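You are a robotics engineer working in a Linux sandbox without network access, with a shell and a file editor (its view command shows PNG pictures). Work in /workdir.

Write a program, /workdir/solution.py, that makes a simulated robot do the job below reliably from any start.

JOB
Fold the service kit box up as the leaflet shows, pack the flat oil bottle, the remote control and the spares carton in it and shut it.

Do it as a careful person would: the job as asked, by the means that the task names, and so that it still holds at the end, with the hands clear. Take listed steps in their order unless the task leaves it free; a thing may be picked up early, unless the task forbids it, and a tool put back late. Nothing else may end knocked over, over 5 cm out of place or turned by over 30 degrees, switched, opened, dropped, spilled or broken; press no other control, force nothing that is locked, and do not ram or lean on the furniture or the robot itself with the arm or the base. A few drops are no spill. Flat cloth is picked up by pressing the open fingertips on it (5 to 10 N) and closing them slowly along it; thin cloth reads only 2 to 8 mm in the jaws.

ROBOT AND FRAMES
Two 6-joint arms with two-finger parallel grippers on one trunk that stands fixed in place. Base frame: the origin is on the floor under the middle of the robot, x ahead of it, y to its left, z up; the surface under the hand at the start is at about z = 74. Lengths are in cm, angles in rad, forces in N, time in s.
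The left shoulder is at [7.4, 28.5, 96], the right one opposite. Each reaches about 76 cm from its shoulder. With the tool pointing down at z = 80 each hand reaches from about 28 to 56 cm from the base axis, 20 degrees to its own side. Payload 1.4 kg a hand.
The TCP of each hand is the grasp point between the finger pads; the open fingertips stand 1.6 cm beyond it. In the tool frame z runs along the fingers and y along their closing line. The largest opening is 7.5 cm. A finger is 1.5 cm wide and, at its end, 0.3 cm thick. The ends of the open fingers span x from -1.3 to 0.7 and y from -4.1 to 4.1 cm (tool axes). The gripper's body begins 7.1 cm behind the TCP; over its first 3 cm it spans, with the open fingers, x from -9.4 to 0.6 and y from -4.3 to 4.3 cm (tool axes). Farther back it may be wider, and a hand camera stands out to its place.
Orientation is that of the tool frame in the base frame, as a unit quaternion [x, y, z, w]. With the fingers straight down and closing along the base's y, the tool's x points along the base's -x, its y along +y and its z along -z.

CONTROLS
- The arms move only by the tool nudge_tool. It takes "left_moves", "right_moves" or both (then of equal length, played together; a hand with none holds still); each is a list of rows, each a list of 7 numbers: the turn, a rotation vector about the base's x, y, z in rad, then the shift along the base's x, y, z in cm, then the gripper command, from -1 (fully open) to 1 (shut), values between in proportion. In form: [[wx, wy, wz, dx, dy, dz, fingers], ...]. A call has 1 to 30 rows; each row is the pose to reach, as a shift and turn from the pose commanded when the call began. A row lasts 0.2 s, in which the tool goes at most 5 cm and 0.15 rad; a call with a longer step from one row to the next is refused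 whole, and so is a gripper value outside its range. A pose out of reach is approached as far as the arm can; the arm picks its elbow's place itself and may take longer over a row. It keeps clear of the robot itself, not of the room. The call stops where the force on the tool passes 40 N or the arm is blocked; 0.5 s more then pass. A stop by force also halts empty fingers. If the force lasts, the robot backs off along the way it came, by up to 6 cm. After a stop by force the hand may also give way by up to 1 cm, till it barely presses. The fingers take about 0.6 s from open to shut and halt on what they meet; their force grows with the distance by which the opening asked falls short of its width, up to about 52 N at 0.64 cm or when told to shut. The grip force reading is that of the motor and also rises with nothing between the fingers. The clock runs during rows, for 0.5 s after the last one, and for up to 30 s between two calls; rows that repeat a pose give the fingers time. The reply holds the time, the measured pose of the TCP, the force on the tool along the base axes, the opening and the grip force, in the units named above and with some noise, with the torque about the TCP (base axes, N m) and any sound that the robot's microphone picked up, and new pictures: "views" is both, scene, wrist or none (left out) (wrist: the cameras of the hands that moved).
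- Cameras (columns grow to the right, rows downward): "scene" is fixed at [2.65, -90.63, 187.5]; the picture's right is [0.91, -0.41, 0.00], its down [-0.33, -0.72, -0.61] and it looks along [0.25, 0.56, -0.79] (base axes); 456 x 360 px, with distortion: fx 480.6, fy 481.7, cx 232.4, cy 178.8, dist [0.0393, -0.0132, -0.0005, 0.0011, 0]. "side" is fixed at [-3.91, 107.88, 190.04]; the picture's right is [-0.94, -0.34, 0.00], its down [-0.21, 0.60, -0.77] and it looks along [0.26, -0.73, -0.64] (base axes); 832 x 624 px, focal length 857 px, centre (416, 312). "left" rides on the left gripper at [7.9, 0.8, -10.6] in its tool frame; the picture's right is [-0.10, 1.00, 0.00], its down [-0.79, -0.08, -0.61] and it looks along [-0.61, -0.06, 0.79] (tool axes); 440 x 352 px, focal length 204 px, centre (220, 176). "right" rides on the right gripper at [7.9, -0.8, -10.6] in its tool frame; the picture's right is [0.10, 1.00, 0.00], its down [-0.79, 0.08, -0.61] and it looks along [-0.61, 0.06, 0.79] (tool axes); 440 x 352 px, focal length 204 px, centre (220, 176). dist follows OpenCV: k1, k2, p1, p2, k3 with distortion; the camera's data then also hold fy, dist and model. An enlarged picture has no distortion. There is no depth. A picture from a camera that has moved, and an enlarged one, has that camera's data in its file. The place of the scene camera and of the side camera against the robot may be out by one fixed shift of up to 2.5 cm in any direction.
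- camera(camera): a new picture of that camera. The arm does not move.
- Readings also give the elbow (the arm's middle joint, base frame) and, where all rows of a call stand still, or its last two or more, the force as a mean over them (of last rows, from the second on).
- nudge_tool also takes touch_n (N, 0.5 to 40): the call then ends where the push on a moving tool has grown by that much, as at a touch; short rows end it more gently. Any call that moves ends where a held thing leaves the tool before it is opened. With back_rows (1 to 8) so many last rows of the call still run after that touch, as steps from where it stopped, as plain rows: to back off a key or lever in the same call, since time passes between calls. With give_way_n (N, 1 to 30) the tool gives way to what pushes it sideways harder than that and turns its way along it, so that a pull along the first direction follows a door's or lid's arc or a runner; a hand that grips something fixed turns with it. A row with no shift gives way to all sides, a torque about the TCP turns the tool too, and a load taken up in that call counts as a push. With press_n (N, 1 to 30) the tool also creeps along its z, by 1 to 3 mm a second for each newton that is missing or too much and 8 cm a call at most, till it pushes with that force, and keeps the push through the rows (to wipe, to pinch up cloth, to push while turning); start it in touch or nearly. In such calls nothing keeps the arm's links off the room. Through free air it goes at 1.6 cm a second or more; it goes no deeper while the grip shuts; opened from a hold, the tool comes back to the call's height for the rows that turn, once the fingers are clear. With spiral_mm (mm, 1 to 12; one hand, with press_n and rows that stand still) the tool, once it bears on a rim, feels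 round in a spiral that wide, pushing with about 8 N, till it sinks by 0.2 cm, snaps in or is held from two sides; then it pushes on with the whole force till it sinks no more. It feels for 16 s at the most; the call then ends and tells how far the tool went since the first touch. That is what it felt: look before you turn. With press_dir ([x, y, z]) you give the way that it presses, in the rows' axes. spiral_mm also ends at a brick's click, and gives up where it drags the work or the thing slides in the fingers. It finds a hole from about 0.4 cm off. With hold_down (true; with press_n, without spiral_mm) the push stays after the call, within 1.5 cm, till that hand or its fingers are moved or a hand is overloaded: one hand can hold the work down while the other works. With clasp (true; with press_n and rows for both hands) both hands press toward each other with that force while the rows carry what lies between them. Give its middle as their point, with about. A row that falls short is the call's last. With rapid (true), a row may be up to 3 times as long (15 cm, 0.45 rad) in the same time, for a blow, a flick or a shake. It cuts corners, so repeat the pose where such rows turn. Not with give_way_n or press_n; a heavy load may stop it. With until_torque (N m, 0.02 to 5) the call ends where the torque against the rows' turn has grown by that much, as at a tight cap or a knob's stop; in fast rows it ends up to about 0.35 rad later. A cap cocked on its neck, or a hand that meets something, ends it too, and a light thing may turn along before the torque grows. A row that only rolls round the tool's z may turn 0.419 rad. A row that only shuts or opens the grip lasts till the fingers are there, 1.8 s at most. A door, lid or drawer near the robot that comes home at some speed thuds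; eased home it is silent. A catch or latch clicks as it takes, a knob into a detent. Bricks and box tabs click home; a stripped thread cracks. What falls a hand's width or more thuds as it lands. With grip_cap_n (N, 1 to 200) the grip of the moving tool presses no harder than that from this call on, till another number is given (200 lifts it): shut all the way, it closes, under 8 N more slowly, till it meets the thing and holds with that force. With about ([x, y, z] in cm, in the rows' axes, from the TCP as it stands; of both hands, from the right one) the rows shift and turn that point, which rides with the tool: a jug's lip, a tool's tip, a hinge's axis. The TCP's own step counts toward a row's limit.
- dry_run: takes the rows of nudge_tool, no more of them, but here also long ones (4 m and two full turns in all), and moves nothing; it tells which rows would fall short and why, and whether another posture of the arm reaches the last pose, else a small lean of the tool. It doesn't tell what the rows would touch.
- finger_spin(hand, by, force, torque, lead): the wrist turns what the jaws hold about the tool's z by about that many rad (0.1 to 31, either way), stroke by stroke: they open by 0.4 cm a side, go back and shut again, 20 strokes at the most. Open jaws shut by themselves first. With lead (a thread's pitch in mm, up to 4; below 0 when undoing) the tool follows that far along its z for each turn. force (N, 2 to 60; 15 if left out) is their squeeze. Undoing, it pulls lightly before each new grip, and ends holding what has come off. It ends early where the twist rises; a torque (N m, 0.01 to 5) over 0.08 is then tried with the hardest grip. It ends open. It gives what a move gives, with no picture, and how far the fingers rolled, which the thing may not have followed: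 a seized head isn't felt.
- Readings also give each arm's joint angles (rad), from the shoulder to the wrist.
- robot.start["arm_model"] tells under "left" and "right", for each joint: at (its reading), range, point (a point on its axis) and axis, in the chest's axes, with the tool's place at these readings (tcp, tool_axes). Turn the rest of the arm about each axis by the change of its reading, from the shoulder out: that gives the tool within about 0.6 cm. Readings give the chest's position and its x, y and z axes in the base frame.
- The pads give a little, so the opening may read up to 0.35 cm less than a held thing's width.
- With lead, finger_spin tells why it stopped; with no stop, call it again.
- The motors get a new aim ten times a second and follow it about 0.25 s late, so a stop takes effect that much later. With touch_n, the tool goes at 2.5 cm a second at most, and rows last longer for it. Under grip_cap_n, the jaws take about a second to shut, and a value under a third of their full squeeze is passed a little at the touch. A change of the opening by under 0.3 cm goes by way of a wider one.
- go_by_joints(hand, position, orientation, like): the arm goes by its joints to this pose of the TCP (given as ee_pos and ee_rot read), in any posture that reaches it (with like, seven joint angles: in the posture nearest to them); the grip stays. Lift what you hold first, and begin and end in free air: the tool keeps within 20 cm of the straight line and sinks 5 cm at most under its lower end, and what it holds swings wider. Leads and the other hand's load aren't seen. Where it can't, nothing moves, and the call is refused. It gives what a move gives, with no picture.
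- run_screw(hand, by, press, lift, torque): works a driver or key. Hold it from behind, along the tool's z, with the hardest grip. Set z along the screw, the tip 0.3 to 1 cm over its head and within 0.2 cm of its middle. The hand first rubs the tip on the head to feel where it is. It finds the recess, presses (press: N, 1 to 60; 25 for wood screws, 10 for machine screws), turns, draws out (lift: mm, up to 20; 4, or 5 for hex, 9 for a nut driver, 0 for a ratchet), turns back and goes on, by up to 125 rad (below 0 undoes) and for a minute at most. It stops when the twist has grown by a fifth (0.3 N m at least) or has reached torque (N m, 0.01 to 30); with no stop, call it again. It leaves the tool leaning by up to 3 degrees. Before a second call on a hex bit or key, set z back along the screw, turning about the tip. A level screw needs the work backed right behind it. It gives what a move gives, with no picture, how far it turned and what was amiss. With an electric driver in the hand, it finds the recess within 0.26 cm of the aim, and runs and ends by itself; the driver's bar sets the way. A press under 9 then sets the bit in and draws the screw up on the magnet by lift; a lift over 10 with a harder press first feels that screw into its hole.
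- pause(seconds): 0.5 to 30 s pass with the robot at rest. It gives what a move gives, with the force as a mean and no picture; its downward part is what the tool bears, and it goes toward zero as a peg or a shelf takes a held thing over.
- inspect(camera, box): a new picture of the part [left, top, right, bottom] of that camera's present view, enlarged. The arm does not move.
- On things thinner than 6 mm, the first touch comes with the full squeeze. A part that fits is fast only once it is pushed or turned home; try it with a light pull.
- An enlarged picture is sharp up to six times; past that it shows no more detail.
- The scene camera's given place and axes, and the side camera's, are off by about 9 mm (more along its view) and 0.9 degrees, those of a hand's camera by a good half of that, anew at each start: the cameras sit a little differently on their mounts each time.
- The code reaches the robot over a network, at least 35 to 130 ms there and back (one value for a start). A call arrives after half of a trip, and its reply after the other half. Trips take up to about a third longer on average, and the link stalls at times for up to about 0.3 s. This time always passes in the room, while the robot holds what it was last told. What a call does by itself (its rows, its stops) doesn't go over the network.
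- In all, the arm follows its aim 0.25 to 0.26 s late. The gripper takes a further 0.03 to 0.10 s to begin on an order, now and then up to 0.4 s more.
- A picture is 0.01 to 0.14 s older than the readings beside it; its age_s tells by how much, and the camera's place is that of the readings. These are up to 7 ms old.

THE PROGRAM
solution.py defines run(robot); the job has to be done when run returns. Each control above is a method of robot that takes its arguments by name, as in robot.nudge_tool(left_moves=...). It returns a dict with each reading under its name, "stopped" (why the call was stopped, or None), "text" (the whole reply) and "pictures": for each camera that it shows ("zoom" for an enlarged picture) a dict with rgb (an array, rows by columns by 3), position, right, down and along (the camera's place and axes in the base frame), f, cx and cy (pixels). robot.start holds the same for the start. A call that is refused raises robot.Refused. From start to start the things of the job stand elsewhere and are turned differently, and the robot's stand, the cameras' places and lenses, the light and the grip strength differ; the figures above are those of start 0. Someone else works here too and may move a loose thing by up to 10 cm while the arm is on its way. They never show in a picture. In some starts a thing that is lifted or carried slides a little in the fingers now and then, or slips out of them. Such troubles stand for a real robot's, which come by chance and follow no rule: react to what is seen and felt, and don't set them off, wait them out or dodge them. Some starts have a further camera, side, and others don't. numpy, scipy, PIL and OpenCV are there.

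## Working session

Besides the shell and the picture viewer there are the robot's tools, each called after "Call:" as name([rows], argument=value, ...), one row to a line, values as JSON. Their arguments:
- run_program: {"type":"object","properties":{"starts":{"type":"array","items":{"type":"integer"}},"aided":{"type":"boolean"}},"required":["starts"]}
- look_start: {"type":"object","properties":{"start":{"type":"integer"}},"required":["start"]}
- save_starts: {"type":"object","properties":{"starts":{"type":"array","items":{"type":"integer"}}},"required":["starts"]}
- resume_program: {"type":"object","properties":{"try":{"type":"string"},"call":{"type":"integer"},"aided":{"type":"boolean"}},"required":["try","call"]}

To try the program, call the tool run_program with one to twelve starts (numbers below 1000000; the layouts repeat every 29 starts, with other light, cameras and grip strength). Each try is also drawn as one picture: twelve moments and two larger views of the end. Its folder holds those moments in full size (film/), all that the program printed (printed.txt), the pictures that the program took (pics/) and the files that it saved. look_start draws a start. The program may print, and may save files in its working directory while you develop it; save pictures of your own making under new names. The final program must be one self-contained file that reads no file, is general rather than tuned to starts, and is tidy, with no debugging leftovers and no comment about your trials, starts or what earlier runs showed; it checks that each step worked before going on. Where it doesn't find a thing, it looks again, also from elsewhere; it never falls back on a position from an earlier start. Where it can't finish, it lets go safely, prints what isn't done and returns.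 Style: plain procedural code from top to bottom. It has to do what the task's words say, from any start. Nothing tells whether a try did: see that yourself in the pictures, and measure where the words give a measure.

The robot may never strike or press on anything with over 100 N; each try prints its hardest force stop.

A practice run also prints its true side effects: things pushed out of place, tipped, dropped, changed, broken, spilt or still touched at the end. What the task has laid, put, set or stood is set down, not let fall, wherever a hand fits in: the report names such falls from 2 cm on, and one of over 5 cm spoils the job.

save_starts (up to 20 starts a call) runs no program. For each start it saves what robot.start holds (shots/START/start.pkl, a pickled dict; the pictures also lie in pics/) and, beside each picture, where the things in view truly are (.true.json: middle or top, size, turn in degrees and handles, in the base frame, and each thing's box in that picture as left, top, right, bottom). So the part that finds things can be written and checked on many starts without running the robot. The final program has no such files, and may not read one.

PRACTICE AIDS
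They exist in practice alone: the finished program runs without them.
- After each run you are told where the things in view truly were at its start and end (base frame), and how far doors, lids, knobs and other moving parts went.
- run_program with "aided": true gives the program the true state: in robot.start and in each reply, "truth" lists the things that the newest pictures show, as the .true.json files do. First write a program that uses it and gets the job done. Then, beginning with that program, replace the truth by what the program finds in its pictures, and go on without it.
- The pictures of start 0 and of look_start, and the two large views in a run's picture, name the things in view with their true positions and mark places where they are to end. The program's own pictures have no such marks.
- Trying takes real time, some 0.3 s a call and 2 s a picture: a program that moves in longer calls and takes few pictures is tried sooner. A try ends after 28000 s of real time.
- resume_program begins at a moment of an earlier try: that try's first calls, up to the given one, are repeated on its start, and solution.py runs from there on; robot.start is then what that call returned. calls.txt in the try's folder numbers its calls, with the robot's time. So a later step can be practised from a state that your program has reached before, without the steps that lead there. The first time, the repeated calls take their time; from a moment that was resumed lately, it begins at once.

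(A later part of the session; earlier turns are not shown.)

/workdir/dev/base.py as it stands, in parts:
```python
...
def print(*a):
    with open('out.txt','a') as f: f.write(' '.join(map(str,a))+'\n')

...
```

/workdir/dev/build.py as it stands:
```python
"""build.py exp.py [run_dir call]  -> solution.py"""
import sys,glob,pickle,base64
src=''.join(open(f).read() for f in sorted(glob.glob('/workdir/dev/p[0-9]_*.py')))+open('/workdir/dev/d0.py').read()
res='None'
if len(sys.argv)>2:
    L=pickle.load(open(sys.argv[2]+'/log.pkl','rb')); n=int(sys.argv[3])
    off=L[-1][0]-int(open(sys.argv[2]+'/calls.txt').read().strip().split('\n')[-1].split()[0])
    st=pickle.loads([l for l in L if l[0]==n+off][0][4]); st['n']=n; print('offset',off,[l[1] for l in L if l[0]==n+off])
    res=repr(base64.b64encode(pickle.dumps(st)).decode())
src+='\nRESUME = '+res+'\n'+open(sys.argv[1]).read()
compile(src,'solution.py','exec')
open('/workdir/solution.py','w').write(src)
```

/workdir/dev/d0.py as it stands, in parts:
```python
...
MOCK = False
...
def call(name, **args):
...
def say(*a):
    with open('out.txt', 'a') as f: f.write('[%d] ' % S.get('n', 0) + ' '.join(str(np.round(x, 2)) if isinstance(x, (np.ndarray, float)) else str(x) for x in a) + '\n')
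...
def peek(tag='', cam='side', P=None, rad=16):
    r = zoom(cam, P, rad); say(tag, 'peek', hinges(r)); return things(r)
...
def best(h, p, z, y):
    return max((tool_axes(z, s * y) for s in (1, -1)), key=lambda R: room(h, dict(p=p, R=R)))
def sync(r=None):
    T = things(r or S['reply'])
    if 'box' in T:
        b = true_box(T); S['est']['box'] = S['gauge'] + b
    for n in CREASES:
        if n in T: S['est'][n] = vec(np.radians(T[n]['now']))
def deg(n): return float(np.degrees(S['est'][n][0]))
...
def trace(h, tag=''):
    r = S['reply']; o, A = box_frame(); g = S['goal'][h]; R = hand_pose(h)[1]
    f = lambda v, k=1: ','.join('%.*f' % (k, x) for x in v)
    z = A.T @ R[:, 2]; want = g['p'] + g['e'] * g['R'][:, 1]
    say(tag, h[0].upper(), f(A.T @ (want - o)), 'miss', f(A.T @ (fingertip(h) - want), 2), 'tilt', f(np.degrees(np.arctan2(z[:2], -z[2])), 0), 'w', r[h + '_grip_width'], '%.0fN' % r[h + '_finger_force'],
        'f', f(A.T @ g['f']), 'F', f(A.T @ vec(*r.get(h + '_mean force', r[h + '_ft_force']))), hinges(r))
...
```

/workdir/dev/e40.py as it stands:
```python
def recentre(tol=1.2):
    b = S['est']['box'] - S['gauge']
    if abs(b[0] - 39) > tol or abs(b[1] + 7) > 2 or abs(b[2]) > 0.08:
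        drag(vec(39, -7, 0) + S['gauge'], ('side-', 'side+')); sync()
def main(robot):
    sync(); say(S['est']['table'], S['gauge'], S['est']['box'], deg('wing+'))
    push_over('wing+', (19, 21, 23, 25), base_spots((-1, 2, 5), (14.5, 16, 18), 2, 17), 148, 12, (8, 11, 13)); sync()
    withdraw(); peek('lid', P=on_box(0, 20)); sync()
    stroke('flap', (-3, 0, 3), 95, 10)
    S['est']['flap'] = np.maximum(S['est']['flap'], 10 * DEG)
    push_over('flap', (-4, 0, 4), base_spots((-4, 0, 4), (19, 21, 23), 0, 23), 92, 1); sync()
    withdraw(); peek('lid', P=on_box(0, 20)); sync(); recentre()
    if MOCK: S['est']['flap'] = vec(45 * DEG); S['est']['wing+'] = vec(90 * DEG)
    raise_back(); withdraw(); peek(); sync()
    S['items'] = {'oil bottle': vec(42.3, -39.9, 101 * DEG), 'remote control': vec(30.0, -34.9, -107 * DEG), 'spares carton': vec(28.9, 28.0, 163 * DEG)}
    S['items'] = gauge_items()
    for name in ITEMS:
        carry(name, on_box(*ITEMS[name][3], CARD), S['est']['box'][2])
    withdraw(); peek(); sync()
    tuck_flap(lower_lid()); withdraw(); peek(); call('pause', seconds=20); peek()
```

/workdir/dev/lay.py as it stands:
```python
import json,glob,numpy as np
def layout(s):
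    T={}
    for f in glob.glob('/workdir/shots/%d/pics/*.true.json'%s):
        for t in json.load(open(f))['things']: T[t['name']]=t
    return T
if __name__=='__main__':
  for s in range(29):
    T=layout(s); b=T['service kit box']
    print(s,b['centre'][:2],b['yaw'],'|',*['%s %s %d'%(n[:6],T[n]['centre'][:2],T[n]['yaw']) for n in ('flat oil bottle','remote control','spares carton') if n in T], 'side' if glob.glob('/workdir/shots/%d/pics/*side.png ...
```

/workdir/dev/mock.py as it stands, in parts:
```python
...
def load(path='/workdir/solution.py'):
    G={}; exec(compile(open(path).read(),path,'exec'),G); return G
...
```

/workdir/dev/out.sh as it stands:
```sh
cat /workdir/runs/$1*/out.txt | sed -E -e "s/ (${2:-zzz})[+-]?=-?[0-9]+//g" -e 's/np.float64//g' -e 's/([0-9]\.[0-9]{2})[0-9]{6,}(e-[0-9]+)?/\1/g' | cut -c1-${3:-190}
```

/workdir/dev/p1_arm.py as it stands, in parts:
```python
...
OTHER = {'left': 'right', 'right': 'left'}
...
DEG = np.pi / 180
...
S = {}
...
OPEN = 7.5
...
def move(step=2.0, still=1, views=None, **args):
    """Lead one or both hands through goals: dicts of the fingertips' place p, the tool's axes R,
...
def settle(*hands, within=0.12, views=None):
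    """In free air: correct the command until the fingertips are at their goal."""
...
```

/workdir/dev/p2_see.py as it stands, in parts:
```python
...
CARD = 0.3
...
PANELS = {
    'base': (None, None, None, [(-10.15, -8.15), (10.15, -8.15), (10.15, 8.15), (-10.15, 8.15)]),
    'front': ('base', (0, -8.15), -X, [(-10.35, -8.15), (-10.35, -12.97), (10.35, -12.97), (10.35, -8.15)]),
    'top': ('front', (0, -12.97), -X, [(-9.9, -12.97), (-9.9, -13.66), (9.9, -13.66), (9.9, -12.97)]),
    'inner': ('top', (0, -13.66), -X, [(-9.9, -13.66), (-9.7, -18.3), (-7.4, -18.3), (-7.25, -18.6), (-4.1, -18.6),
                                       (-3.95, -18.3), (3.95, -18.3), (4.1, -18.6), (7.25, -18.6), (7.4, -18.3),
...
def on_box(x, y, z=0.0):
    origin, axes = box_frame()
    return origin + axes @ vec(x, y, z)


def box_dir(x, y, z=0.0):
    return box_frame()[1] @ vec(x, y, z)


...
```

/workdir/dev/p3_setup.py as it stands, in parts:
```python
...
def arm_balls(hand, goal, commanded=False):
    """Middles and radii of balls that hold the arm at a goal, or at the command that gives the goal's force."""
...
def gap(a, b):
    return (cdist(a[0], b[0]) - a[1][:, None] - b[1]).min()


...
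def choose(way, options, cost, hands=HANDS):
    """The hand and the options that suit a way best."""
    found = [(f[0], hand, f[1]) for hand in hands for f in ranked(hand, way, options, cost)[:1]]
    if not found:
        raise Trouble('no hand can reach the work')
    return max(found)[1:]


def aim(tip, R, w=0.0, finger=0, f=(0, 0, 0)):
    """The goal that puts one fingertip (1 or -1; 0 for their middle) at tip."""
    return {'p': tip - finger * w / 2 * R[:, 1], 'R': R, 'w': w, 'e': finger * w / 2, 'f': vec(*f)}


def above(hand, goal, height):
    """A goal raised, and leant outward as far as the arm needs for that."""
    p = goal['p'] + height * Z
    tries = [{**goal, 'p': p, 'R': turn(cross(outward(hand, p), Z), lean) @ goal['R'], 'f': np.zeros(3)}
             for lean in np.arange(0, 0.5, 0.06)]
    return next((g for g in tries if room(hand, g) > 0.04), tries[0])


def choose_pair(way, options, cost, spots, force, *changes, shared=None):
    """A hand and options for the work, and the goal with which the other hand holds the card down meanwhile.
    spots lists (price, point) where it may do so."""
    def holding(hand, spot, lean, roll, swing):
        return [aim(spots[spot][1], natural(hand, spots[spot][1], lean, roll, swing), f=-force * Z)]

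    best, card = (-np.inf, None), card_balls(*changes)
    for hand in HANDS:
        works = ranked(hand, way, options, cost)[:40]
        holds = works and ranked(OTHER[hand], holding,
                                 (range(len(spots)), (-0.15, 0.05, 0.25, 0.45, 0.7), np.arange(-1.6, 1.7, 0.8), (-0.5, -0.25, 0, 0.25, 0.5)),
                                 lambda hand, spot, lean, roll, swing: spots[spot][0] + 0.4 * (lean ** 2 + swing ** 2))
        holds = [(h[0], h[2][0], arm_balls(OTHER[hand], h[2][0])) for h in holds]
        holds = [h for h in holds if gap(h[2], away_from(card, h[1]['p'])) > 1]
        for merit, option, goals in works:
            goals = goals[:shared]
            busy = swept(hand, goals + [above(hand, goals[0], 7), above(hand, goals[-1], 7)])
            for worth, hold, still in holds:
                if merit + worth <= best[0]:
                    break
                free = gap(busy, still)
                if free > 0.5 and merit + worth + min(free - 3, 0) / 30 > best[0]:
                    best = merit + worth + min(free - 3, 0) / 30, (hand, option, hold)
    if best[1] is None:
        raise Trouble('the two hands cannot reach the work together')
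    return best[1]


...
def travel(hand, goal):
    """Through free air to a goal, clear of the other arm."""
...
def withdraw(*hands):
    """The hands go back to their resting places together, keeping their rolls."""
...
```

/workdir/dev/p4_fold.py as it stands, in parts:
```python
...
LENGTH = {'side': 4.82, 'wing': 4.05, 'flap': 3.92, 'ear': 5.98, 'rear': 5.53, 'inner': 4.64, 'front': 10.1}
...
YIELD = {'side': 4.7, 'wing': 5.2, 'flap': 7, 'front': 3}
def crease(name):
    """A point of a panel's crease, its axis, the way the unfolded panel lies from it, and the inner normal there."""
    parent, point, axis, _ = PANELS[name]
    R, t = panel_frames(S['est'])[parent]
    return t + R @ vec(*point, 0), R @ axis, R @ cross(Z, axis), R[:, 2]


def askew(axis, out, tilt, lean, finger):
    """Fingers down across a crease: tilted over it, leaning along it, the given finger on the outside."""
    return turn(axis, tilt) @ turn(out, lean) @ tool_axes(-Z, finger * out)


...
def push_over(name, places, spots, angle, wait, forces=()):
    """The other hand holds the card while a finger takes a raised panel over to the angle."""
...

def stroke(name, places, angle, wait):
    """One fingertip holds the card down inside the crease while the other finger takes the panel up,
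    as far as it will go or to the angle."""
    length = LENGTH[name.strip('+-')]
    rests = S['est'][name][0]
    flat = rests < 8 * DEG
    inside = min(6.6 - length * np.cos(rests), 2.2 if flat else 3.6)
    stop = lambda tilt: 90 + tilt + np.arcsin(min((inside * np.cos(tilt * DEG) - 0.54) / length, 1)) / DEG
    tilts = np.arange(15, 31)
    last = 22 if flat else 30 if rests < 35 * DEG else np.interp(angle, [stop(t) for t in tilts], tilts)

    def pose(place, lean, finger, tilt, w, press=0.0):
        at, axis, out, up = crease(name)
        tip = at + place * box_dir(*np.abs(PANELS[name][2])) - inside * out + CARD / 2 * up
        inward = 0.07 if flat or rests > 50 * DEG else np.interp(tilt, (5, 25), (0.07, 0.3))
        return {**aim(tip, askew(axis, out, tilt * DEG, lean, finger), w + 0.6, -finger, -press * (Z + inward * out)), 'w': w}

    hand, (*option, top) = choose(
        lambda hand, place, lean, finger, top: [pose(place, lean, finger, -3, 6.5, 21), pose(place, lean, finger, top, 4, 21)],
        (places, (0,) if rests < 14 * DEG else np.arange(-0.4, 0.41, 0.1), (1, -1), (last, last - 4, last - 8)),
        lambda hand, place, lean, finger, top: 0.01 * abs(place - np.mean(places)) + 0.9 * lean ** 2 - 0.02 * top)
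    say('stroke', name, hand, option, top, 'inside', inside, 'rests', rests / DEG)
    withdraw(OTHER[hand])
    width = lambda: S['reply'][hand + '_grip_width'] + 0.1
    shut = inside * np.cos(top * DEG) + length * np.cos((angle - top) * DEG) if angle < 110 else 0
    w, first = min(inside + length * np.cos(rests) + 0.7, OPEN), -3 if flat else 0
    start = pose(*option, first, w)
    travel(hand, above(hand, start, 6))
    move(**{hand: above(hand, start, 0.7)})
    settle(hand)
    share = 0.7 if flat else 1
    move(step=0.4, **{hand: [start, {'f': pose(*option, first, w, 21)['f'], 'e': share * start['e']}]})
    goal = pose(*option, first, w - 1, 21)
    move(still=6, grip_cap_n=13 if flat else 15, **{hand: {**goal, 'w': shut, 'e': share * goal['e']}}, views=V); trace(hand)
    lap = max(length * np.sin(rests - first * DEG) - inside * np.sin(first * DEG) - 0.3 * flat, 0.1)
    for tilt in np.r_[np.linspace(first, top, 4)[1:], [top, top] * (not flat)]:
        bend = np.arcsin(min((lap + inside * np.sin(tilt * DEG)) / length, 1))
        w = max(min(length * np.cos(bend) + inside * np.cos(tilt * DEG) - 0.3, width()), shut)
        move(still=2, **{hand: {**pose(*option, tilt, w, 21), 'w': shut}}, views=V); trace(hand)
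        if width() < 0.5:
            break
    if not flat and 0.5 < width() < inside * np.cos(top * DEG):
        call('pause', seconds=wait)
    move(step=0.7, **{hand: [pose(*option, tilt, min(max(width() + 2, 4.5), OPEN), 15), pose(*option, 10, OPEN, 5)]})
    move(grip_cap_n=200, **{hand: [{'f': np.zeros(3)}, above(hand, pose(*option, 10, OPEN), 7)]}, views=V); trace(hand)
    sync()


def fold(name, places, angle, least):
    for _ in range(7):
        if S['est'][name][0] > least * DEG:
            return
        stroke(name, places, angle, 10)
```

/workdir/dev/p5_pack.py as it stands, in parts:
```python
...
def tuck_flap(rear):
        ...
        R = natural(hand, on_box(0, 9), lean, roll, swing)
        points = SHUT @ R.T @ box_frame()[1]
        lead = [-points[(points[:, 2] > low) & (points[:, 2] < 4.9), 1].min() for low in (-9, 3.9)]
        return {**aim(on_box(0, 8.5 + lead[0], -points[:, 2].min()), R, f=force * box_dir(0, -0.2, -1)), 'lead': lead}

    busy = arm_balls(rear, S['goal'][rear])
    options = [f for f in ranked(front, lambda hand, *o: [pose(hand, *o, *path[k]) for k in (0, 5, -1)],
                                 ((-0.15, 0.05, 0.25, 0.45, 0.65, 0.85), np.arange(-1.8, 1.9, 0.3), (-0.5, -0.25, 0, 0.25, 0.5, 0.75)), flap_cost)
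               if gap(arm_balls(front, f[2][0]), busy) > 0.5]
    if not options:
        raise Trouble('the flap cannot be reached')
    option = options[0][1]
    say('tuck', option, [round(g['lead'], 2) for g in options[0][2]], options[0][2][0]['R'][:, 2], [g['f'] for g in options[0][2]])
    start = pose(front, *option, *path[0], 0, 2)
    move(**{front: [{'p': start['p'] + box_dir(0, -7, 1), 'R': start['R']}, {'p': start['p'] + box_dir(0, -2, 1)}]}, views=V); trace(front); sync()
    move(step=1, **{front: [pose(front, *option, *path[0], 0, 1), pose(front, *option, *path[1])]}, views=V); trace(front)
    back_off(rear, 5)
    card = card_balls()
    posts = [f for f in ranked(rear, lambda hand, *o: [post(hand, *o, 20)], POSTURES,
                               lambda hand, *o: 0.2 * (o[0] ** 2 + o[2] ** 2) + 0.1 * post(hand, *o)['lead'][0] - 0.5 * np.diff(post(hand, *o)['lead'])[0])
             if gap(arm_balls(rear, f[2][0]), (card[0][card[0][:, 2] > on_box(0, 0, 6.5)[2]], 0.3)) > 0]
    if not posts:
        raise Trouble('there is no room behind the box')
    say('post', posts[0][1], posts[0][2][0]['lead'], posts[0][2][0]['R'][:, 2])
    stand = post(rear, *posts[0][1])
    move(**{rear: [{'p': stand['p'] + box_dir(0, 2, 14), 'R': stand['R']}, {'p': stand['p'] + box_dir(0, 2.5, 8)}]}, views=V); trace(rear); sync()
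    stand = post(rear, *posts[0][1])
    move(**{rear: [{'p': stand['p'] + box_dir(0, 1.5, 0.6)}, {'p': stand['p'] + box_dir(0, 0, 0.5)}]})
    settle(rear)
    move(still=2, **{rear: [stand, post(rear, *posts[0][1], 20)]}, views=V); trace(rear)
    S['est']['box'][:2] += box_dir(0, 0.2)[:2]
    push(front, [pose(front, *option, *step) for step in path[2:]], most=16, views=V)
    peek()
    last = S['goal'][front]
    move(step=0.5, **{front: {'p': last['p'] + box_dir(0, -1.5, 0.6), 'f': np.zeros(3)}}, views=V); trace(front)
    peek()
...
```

```bash
cd /workdir && cat > tmp/g.py <<'E'
import sys,pickle,re,glob
sys.path.insert(0,'dev')
from mock import load
import numpy as np
G=load(); S=G['S']
for d in ('026','027','032','054'):
    dd=glob.glob('runs/%s_*'%d)[0]
    L={l[0]:l for l in pickle.load(open(dd+'/log.pkl','rb'))}
    for line in open(dd+'/out.txt'):
        if 'other arm' in line:
            n=int(re.match(r'\[(\d+)\]',line).group(1)); st=pickle.loads(L[n][4]); S.update(st); r=L[n][3]
            def balls(h,cmd):
                if cmd: p,R=st['cmd'][h]
                else: p,R=np.array(r[h+'_ee_pos']),G['Rotation'].from_quat(r[h+'_ee_rot']).as_matrix()
                return G['arm_balls'](h,{'p':p+1.6*R[:,2],'R':R,'w':r[h+'_grip_width'],'f':np.zeros(3),'e':0})
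            out=[]
            for a,b in ((1,1),(1,0),(0,1),(0,0)):
                A,B=balls('left',a),balls('right',b)
                D=G['cdist'](A[0],B[0])-A[1][:,None]-B[1]; i,j=np.unravel_index(D.argmin(),D.shape)
                out.append('%d%d %.1f(%d,%d)'%(a,b,D.min(),i,j))
            print(d,n,line.split("'")[1][:6] if "'" in line else '',re.findall(r'short by [\d.]+',line),out)
E
python3 tmp/g.py
```

```text
026 85 right  ['short by 0.3'] ['11 2.1(33,18)', '10 4.4(33,18)', '01 0.3(0,18)', '00 2.7(34,35)']
027 1  ['short by 0.4'] ['11 48.5(38,38)', '10 48.5(38,38)', '01 48.5(38,38)', '00 48.5(38,38)']
032 135 right  ['short by 0.3'] ['11 12.8(34,33)', '10 1.7(33,6)', '01 12.3(34,33)', '00 1.6(33,6)']
032 136 right  ['short by 2.3'] ['11 12.6(34,33)', '10 1.6(33,6)', '01 12.2(34,33)', '00 1.6(33,6)']
032 137 left h ['short by 1.8'] ['11 20.0(33,2)', '10 -0.4(4,6)', '01 12.2(34,33)', '00 1.6(33,6)']
032 138 left h ['short by 0.6'] ['11 19.8(33,2)', '10 -1.0(3,6)', '01 12.2(34,33)', '00 1.6(33,6)']
032 139 left h ['short by 3.1'] ['11 21.4(34,2)', '10 1.2(33,6)', '01 12.2(34,33)', '00 1.6(33,6)']
032 140 left h ['short by 2.1'] ['11 23.3(34,2)', '10 3.2(34,6)', '01 12.2(34,33)', '00 1.6(33,6)']
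032 142 right  ['short by 1.6'] ['11 9.6(36,6)', '10 -2.6(34,6)', '01 -0.7(33,33)', '00 0.3(33,33)']
032 143 right  ['short by 2.7'] ['11 11.1(34,33)', '10 -2.6(34,6)', '01 -0.2(33,34)', '00 0.3(33,33)']
054 433 left h ['short by 0.3'] ['11 3.2(8,33)', '10 1.6(6,33)', '01 6.0(13,33)', '00 4.6(6,33)']
054 434 left h ['short by 0.6'] ['11 2.4(6,34)', '10 0.9(6,33)', '01 5.8(6,34)', '00 4.2(6,33)']
054 435 left h ['short by 0.3'] ['11 1.8(6,34)', '10 0.4(6,33)', '01 5.5(6,34)', '00 3.9(6,33)']
054 436 left h ['short by 1.1'] ['11 1.3(6,34)', '10 -0.1(6,33)', '01 5.4(6,34)', '00 3.9(6,33)']
054 468 left h ['short by 0.6'] ['11 2.6(21,33)', '10 2.3(23,2)', '01 6.3(29,33)', '00 5.5(36,34)']
054 469 left h ['short by 0.4'] ['11 2.5(21,33)', '10 2.0(23,2)', '01 6.2(29,33)', '00 5.5(36,34)']
054 470 left h ['short by 0.9'] ['11 1.5(20,33)', '10 0.8(21,2)', '01 6.0(29,33)', '00 5.5(36,34)']
054 471 left h ['short by 1.5'] ['11 0.0(20,33)', '10 -0.9(6,33)', '01 6.0(29,33)', '00 5.5(36,34)']
```

```bash
cd /workdir && python3 - <<'E'
s=open('dev/p4_fold.py').read()
i=s.index('def stroke('); j=s.index('def fold(')
s=s[:i]+'''def stroke(name, places, angle, wait):
    """One fingertip holds the card down inside the crease while the other finger takes the panel up,
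    as far as it will go or to the angle. Below 34 degrees the edge sticks to the finger and only rolls up with it."""
    length, need = LENGTH[name.strip('+-')], YIELD[name.strip('+-')]
    rests = S['est'][name][0]
    flat, sticks = rests < 7 * DEG, rests < 34 * DEG
    inside = min(6.7 - length * np.cos(rests), 3.6)
    stop = lambda tilt: 90 + tilt + np.arcsin(min((inside * np.cos(tilt * DEG) - 0.54) / length, 1)) / DEG
    tilts = np.arange(15, 31)
    first, last = (-3, 28) if flat else (0, 34) if sticks else (0, np.interp(angle, [stop(t) for t in tilts], tilts))

    def pose(place, lean, finger, tilt, w, press=0.0):
        at, axis, out, up = crease(name)
        tip = at + place * box_dir(*np.abs(PANELS[name][2])) - inside * out + CARD / 2 * up
        return {**aim(tip, askew(axis, out, tilt * DEG, lean, finger), w + 0.6, -finger, -press * (Z + 0.07 * out)), 'w': w}

    hand, (*option, top, press) = choose(
        lambda hand, place, lean, finger, top, press: [pose(place, lean, finger, first, 6.5, press), pose(place, lean, finger, top, 4, press)],
        (places, (-0.1, 0, 0.1) if flat else np.arange(-0.4, 0.41, 0.1), (1, -1), (last, last - 4, last - 8), (21, 18)),
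        lambda hand, place, lean, finger, top, press: 0.01 * abs(place - np.mean(places)) + (0.9 + 9 * flat) * lean ** 2 - 0.02 * top - 0.03 * press)
    say('stroke', name, hand, option, top, press, 'inside', inside, 'rests', rests / DEG)
    withdraw(OTHER[hand])
    width = lambda: S['reply'][hand + '_grip_width'] + 0.1
    shut = inside * np.cos(top * DEG) + length * np.cos((angle - top) * DEG) if angle < 110 and not sticks else 0
    w = min(inside + length * np.cos(rests) + 0.7, OPEN)
    start = pose(*option, first, w)
    travel(hand, above(hand, start, 6))
    move(**{hand: above(hand, start, 0.7)})
    settle(hand)
    share = 0.7 if flat else 1
    move(step=0.4, **{hand: [start, {'f': pose(*option, first, w, press)['f'], 'e': share * start['e']}]})
    goal = pose(*option, first, w - 1, press)
    cap = 2.3 * need if flat else 1.8 * need if sticks else 15
    move(still=6, grip_cap_n=cap, **{hand: {**goal, 'w': shut, 'e': share * goal['e']}}, views=V); trace(hand)
    lap = max(length * np.sin(rests - first * DEG) - inside * np.sin(first * DEG) - 0.3 * flat, 0.1)

    def span(tilt):
        return length * np.cos(np.arcsin(min((lap + inside * np.sin(tilt * DEG)) / length, 1))) + inside * np.cos(tilt * DEG)

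    if sticks:
        for part in np.array_split(np.arange(first, top + 0.1, 1.0), 3):
            off = np.clip(width() - span(part[0]), -1, 0.3)
            move(**{hand: [{**pose(*option, t, span(t) + off, press), 'w': shut} for t in part]}, views=V); trace(hand)
            if width() < span(part[-1]) + off - 1.2:
                break
        tilt = part[-1]
    else:
        for tilt in np.r_[np.linspace(first, top, 4)[1:], top]:
            move(still=3, **{hand: {**pose(*option, tilt, max(width() - 1, shut, 1.2), press), 'w': shut}}, views=V); trace(hand)
    if width() > 0.6:
        call('pause', seconds=wait)
    move(step=0.7, **{hand: [pose(*option, tilt, min(max(width() + 2, 4.5), OPEN), 15), pose(*option, 10, OPEN, 5)]})
    move(grip_cap_n=200, **{hand: [{'f': np.zeros(3)}, above(hand, pose(*option, 10, OPEN), 7)]}, views=V); trace(hand)
    sync()


'''+s[j:]
open('dev/p4_fold.py','w').write(s)
s=open('dev/e40.py').read()
a=s.index("    push_over('wing+'"); b=s.index("    withdraw(); peek('lid', P=on_box(0, 20)); sync(); recentre()")
s=s[:a]+'''    for _ in range(1 if MOCK else 5):
        if deg('wing+') > 85: break
        stroke('wing+', (19, 21, 23, 25), 152, 10); recentre(2)
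    fold('flap', (-3, 0, 3), 90, 32)
'''+s[b:]
open('dev/e40.py','w').write(s)
s=open('dev/p3_setup.py').read()
s=s.replace("if free > 0.5 and merit + worth + min(free - 3, 0) / 30 > best[0]:\n                    best = merit + worth + min(free - 3, 0) / 30,","if free > 2.5 and merit + worth + min(free - 5, 0) / 30 > best[0]:\n                    best = merit + worth + min(free - 5, 0) / 30,")
open('dev/p3_setup.py','w').write(s)
s=open('dev/p5_pack.py').read()
s=s.replace("if gap(arm_balls(front, f[2][0]), busy) > 0.5]","if gap(arm_balls(front, f[2][0]), busy) > 2]")
open('dev/p5_pack.py','w').write(s)
E
grep -n "free > " dev/p3_setup.py; python3 dev/build.py dev/e40.py runs/053_start7 417 && timeout 500 python3 dev/mock.py 7 runs/053_start7 417 | sed 's/np.float64//g' | cut -c1-220 | tail -30
```

```text
188:                if free > 2.5 and merit + worth + min(free - 5, 0) / 30 > best[0]:
offset 0 ['nudge_tool']
[457] stroke flap left [0, 0, 1] 28 21 inside 2.78 rests 0.3
[465] stroke flap left [0, 0, 1] 28 21 inside 2.78 rests 0.3
[473] stroke flap left [0, 0, 1] 28 21 inside 2.78 rests 0.3
[483] lid peek 
[483] raise left (0, (-0.29999999999999993), 1, -30, 60) hold [0.  0.  0.3] [ 0.04  0.03 -1.  ]
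[498]  peek 
[498] carry oil bottle right (1, -1, (1.1102230246251565e-16), 0)
[508] carry remote control right (-1, -1, (1.1102230246251565e-16), 0)
[518] carry spares carton left (1, 1, (1.1102230246251565e-16), 0)
[532]  peek 
[532] lower left (0.05, (-1.2), 0) hold [ 0.   -7.95  5.1 ] [-0.01  0.53 -0.85] [0.29 0.82 0.5 ]
[543] tuck (0.45, (0.6000000000000003), 0.75) [(0.16), (0.16), (0.2)] [-0.    0.75 -0.66] [array([-0.0010858 ,  0.03968533, -1.7011839 ]), array([-0.27778903, 10.15302207, -3.69678072]), array([-0.29070358, 10.62504137, 
[545] Traceback (most recent call last):
  File "/workdir/solution.py", line 1307, in run
    main(robot)
    ~~~~^^^^^^^
  File "/workdir/solution.py", line 1370, in main
    tuck_flap(lower_lid()); withdraw(); peek(); call('pause', seconds=20); peek()
    ~~~~~~~~~^^^^^^^^^^^^^
  File "/workdir/solution.py", line 1219, in tuck_flap
    back_off(rear, 5)
    ~~~~~~~~^^^^^^^^^
  File "/workdir/solution.py", line 1149, in back_off
    move(**{hand: [{'f': np.zeros(3)}, {'p': goal['p'] - length * goal['R'][:, 2]}]})
    ~~~~^^^^^^^^^^^^^^^^^^^^^^^^^^^^^^^^^^^^^^^^^^^^^^^^^^^^^^^^^^^^^^^^^^^^^^^^^^^^^
  File "/workdir/solution.py", line 191, in move
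    raise Trouble('the %s hand cannot reach %s' % (h, np.round(goal['p'], 1)))
Trouble: the left hand cannot reach [39.4 -6.5 90.9]

 cpu 8.3 sim 362 calls 115
```

```bash
cd /workdir && python3 - <<'E'
s=open('dev/p5_pack.py').read()
s=s.replace("""    move(**{hand: [{'f': np.zeros(3)}, {'p': goal['p'] - length * goal['R'][:, 2]}]})""","""    move(**{hand: [{'f': np.zeros(3)}, above(hand, {**goal, 'p': goal['p'] - length * goal['R'][:, 2]}, 0)]})""")
s=s.replace("""    move(**{rear: [{'p': stand['p'] + box_dir(0, 2, 14), 'R': stand['R']}, {'p': stand['p'] + box_dir(0, 2.5, 8)}]}, views=V)""","""    move(**{rear: [above(rear, {**stand, 'p': stand['p'] + box_dir(0, 2)}, 14), above(rear, {**stand, 'p': stand['p'] + box_dir(0, 2.5)}, 8)]}, views=V)""")
s=s.replace("""    move(**{rear: [{'p': stand['p'] + box_dir(0, 1.5, 0.6)}, ""","""    move(**{rear: [{**stand, 'p': stand['p'] + box_dir(0, 1.5, 0.6)}, """)
open('dev/p5_pack.py','w').write(s)
E
python3 dev/build.py dev/e40.py runs/053_start7 417 && timeout 500 python3 dev/mock.py 7 runs/053_start7 417 | sed 's/np.float64//g' | cut -c1-220 | tail -8
```

```text
offset 0 ['nudge_tool']
[532] lower left (0.05, (-1.2), 0) hold [ 0.   -7.95  5.1 ] [-0.01  0.53 -0.85] [0.29 0.82 0.5 ]
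[543] tuck (0.45, (0.6000000000000003), 0.75) [(0.16), (0.16), (0.2)] [-0.    0.75 -0.66] [array([-0.0010858 ,  0.03968533, -1.7011839 ]), array([-0.27778903, 10.15302207, -3.69678072]), array([-0.29070358, 10.62504137, 
[546] post (0.05, (-0.8999999999999999), -0.25) [(0.34587434309365567), (0.34587434309365567)] [-0.12 -0.22 -0.97]
[557]  peek 
[559]  peek 
[571]  peek 
[573]  peek 
 cpu 9.3 sim 430 calls 137
```

Call:
resume_program(try="053_start7", call=417, aided=true)

```text
start 7: the program ran to its end; ended at 1524 s after 257 calls; force stops 0; side effects: none; picture: runs/055_start7/film.png
truly, at the start (base frame, cm): service kit box middle [41.3, -7.9, 74.1], turned -10.0 degrees; flat oil bottle middle [42.3, -39.9, 75.0], turned 101.0 degrees; service kit box inside top [41.3, -7.7, 74.3], turned -10.0 degrees; remote control middle [30.0, -34.9, 74.8], turned -107.0 degrees; spares carton middle [30.3, 27.5, 75.0], turned -177.0 degrees; service kit box left back ear middle [30.9, 4.7, 74.1], turned to 0.0 degrees (shut 90.0, open 0.0); service kit box inner wall middle [38.4, -23.6, 74.1], turned to -0.0 degrees (shut 90.0, open 0.0); service kit box wall top middle [38.9, -21.0, 74.1], turned to -0.0 degrees (shut 90.0, open 0.0); service kit box front wall middle [39.4, -18.3, 74.1], turned to -0.0 degrees (shut 90.0, open 0.0); service kit box left side middle [28.9, -5.6, 74.1], turned to 0.0 degrees (shut 90.0, open 0.0); service kit box left front ear middle [27.0, -16.2, 74.1], turned to -0.0 degrees (shut 90.0, open 0.0); service kit box left lid wing middle [33.7, 14.8, 74.1], turned to 0.0 degrees (shut 90.0, open 0.0); service kit box back wall middle [43.2, 2.5, 74.1], turned to -0.0 degrees (shut 90.0, open 0.0);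 service kit box right front ear middle [51.7, -20.7, 74.1], turned to -0.0 degrees (shut 90.0, open 0.0); service kit box lid middle [45.0, 12.4, 74.1], turned to 0.0 degrees (shut 90.0, open 0.0); service kit box right side middle [53.7, -10.1, 74.1], turned to 0.0 degrees (shut 90.0, open 0.0)
truly, at the end (base frame, cm): service kit box middle [38.8, -10.5, 74.1], turned -3.0 degrees; flat oil bottle middle [32.8, -10.1, 75.3], turned 176.0 degrees; service kit box inside top [38.9, -10.3, 74.3], turned -3.0 degrees; remote control middle [44.7, -10.4, 75.1], turned -3.0 degrees; spares carton middle [28.6, 27.9, 75.0], turned 149.0 degrees; service kit box wall top middle [38.4, -18.3, 79.0], turned to 80.1 degrees (shut 90.0, open 0.0); service kit box left front ear middle [31.2, -17.9, 76.6], turned to 89.6 degrees (shut 90.0, open 0.0); service kit box front wall middle [38.4, -18.6, 76.6], turned to 89.5 degrees (shut 90.0, open 0.0); service kit box inner wall middle [38.4, -17.9, 76.7], turned to 99.0 degrees (shut 90.0, open 0.0); service kit box lid flap middle [39.6, 3.6, 93.9], turned to 59.2 degrees (shut 90.0, open 0.0); red lead middle [31.0, 46.7, 74.3]; service kit box right front ear middle [45.7, -18.7, 76.6], turned to 89.6 degrees (shut 90.0, open 0.0); service kit box left side middle [28.7, -9.9, 76.6], turned to 89.6 degrees (shut 90.0, open 0.0); service kit box left lid wing middle [29.8, 1.8, 85.9], turned to 90.8 degrees (shut 90.0, open 0.0); service kit box lid middle [39.6, 2.9, 85.1], turned to 27.6 degrees (shut 90.0, open 0.0); service kit box right side middle [49.0, -11.1, 76.6], turned to 88.7 degrees (shut 90.0, open 0.0)
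truly, parts that move: service kit box left back ear turns from 90 (shut) to 0 (open) degrees: 0 at the start, 0 to 90.1 on the way, 88.1 at the end; service kit box inner wall turns from 90 (shut) to 0 (open) degrees: -0 at the start, -0 to 99.2 on the way, 99 at the end; service kit box wall top turns from 90 (shut) to 0 (open) degrees: -0 at the start, -0 to 80.1 on the way, 80.1 at the end; service kit box front wall turns from 90 (shut) to 0 (open) degrees: -0 at the start, -0 to 90.4 on the way, 89.5 at the end; service kit box left side turns from 90 (shut) to 0 (open) degrees: 0 at the start, 0 to 89.9 on the way, 89.6 at the end; service kit box left front ear turns from 90 (shut) to 0 (open) degrees: -0 at the start, -0 to 89.9 on the way, 89.6 at the end; service kit box left lid wing turns from 90 (shut) to 0 (open) degrees: 0 at the start, 0 to 91.5 on the way, 90.8 at the end; service kit box back wall turns from 90 (shut) to 0 (open) degrees: -0 at the start, -1.2 to 90.7 on the way, 54.8 at the end
```

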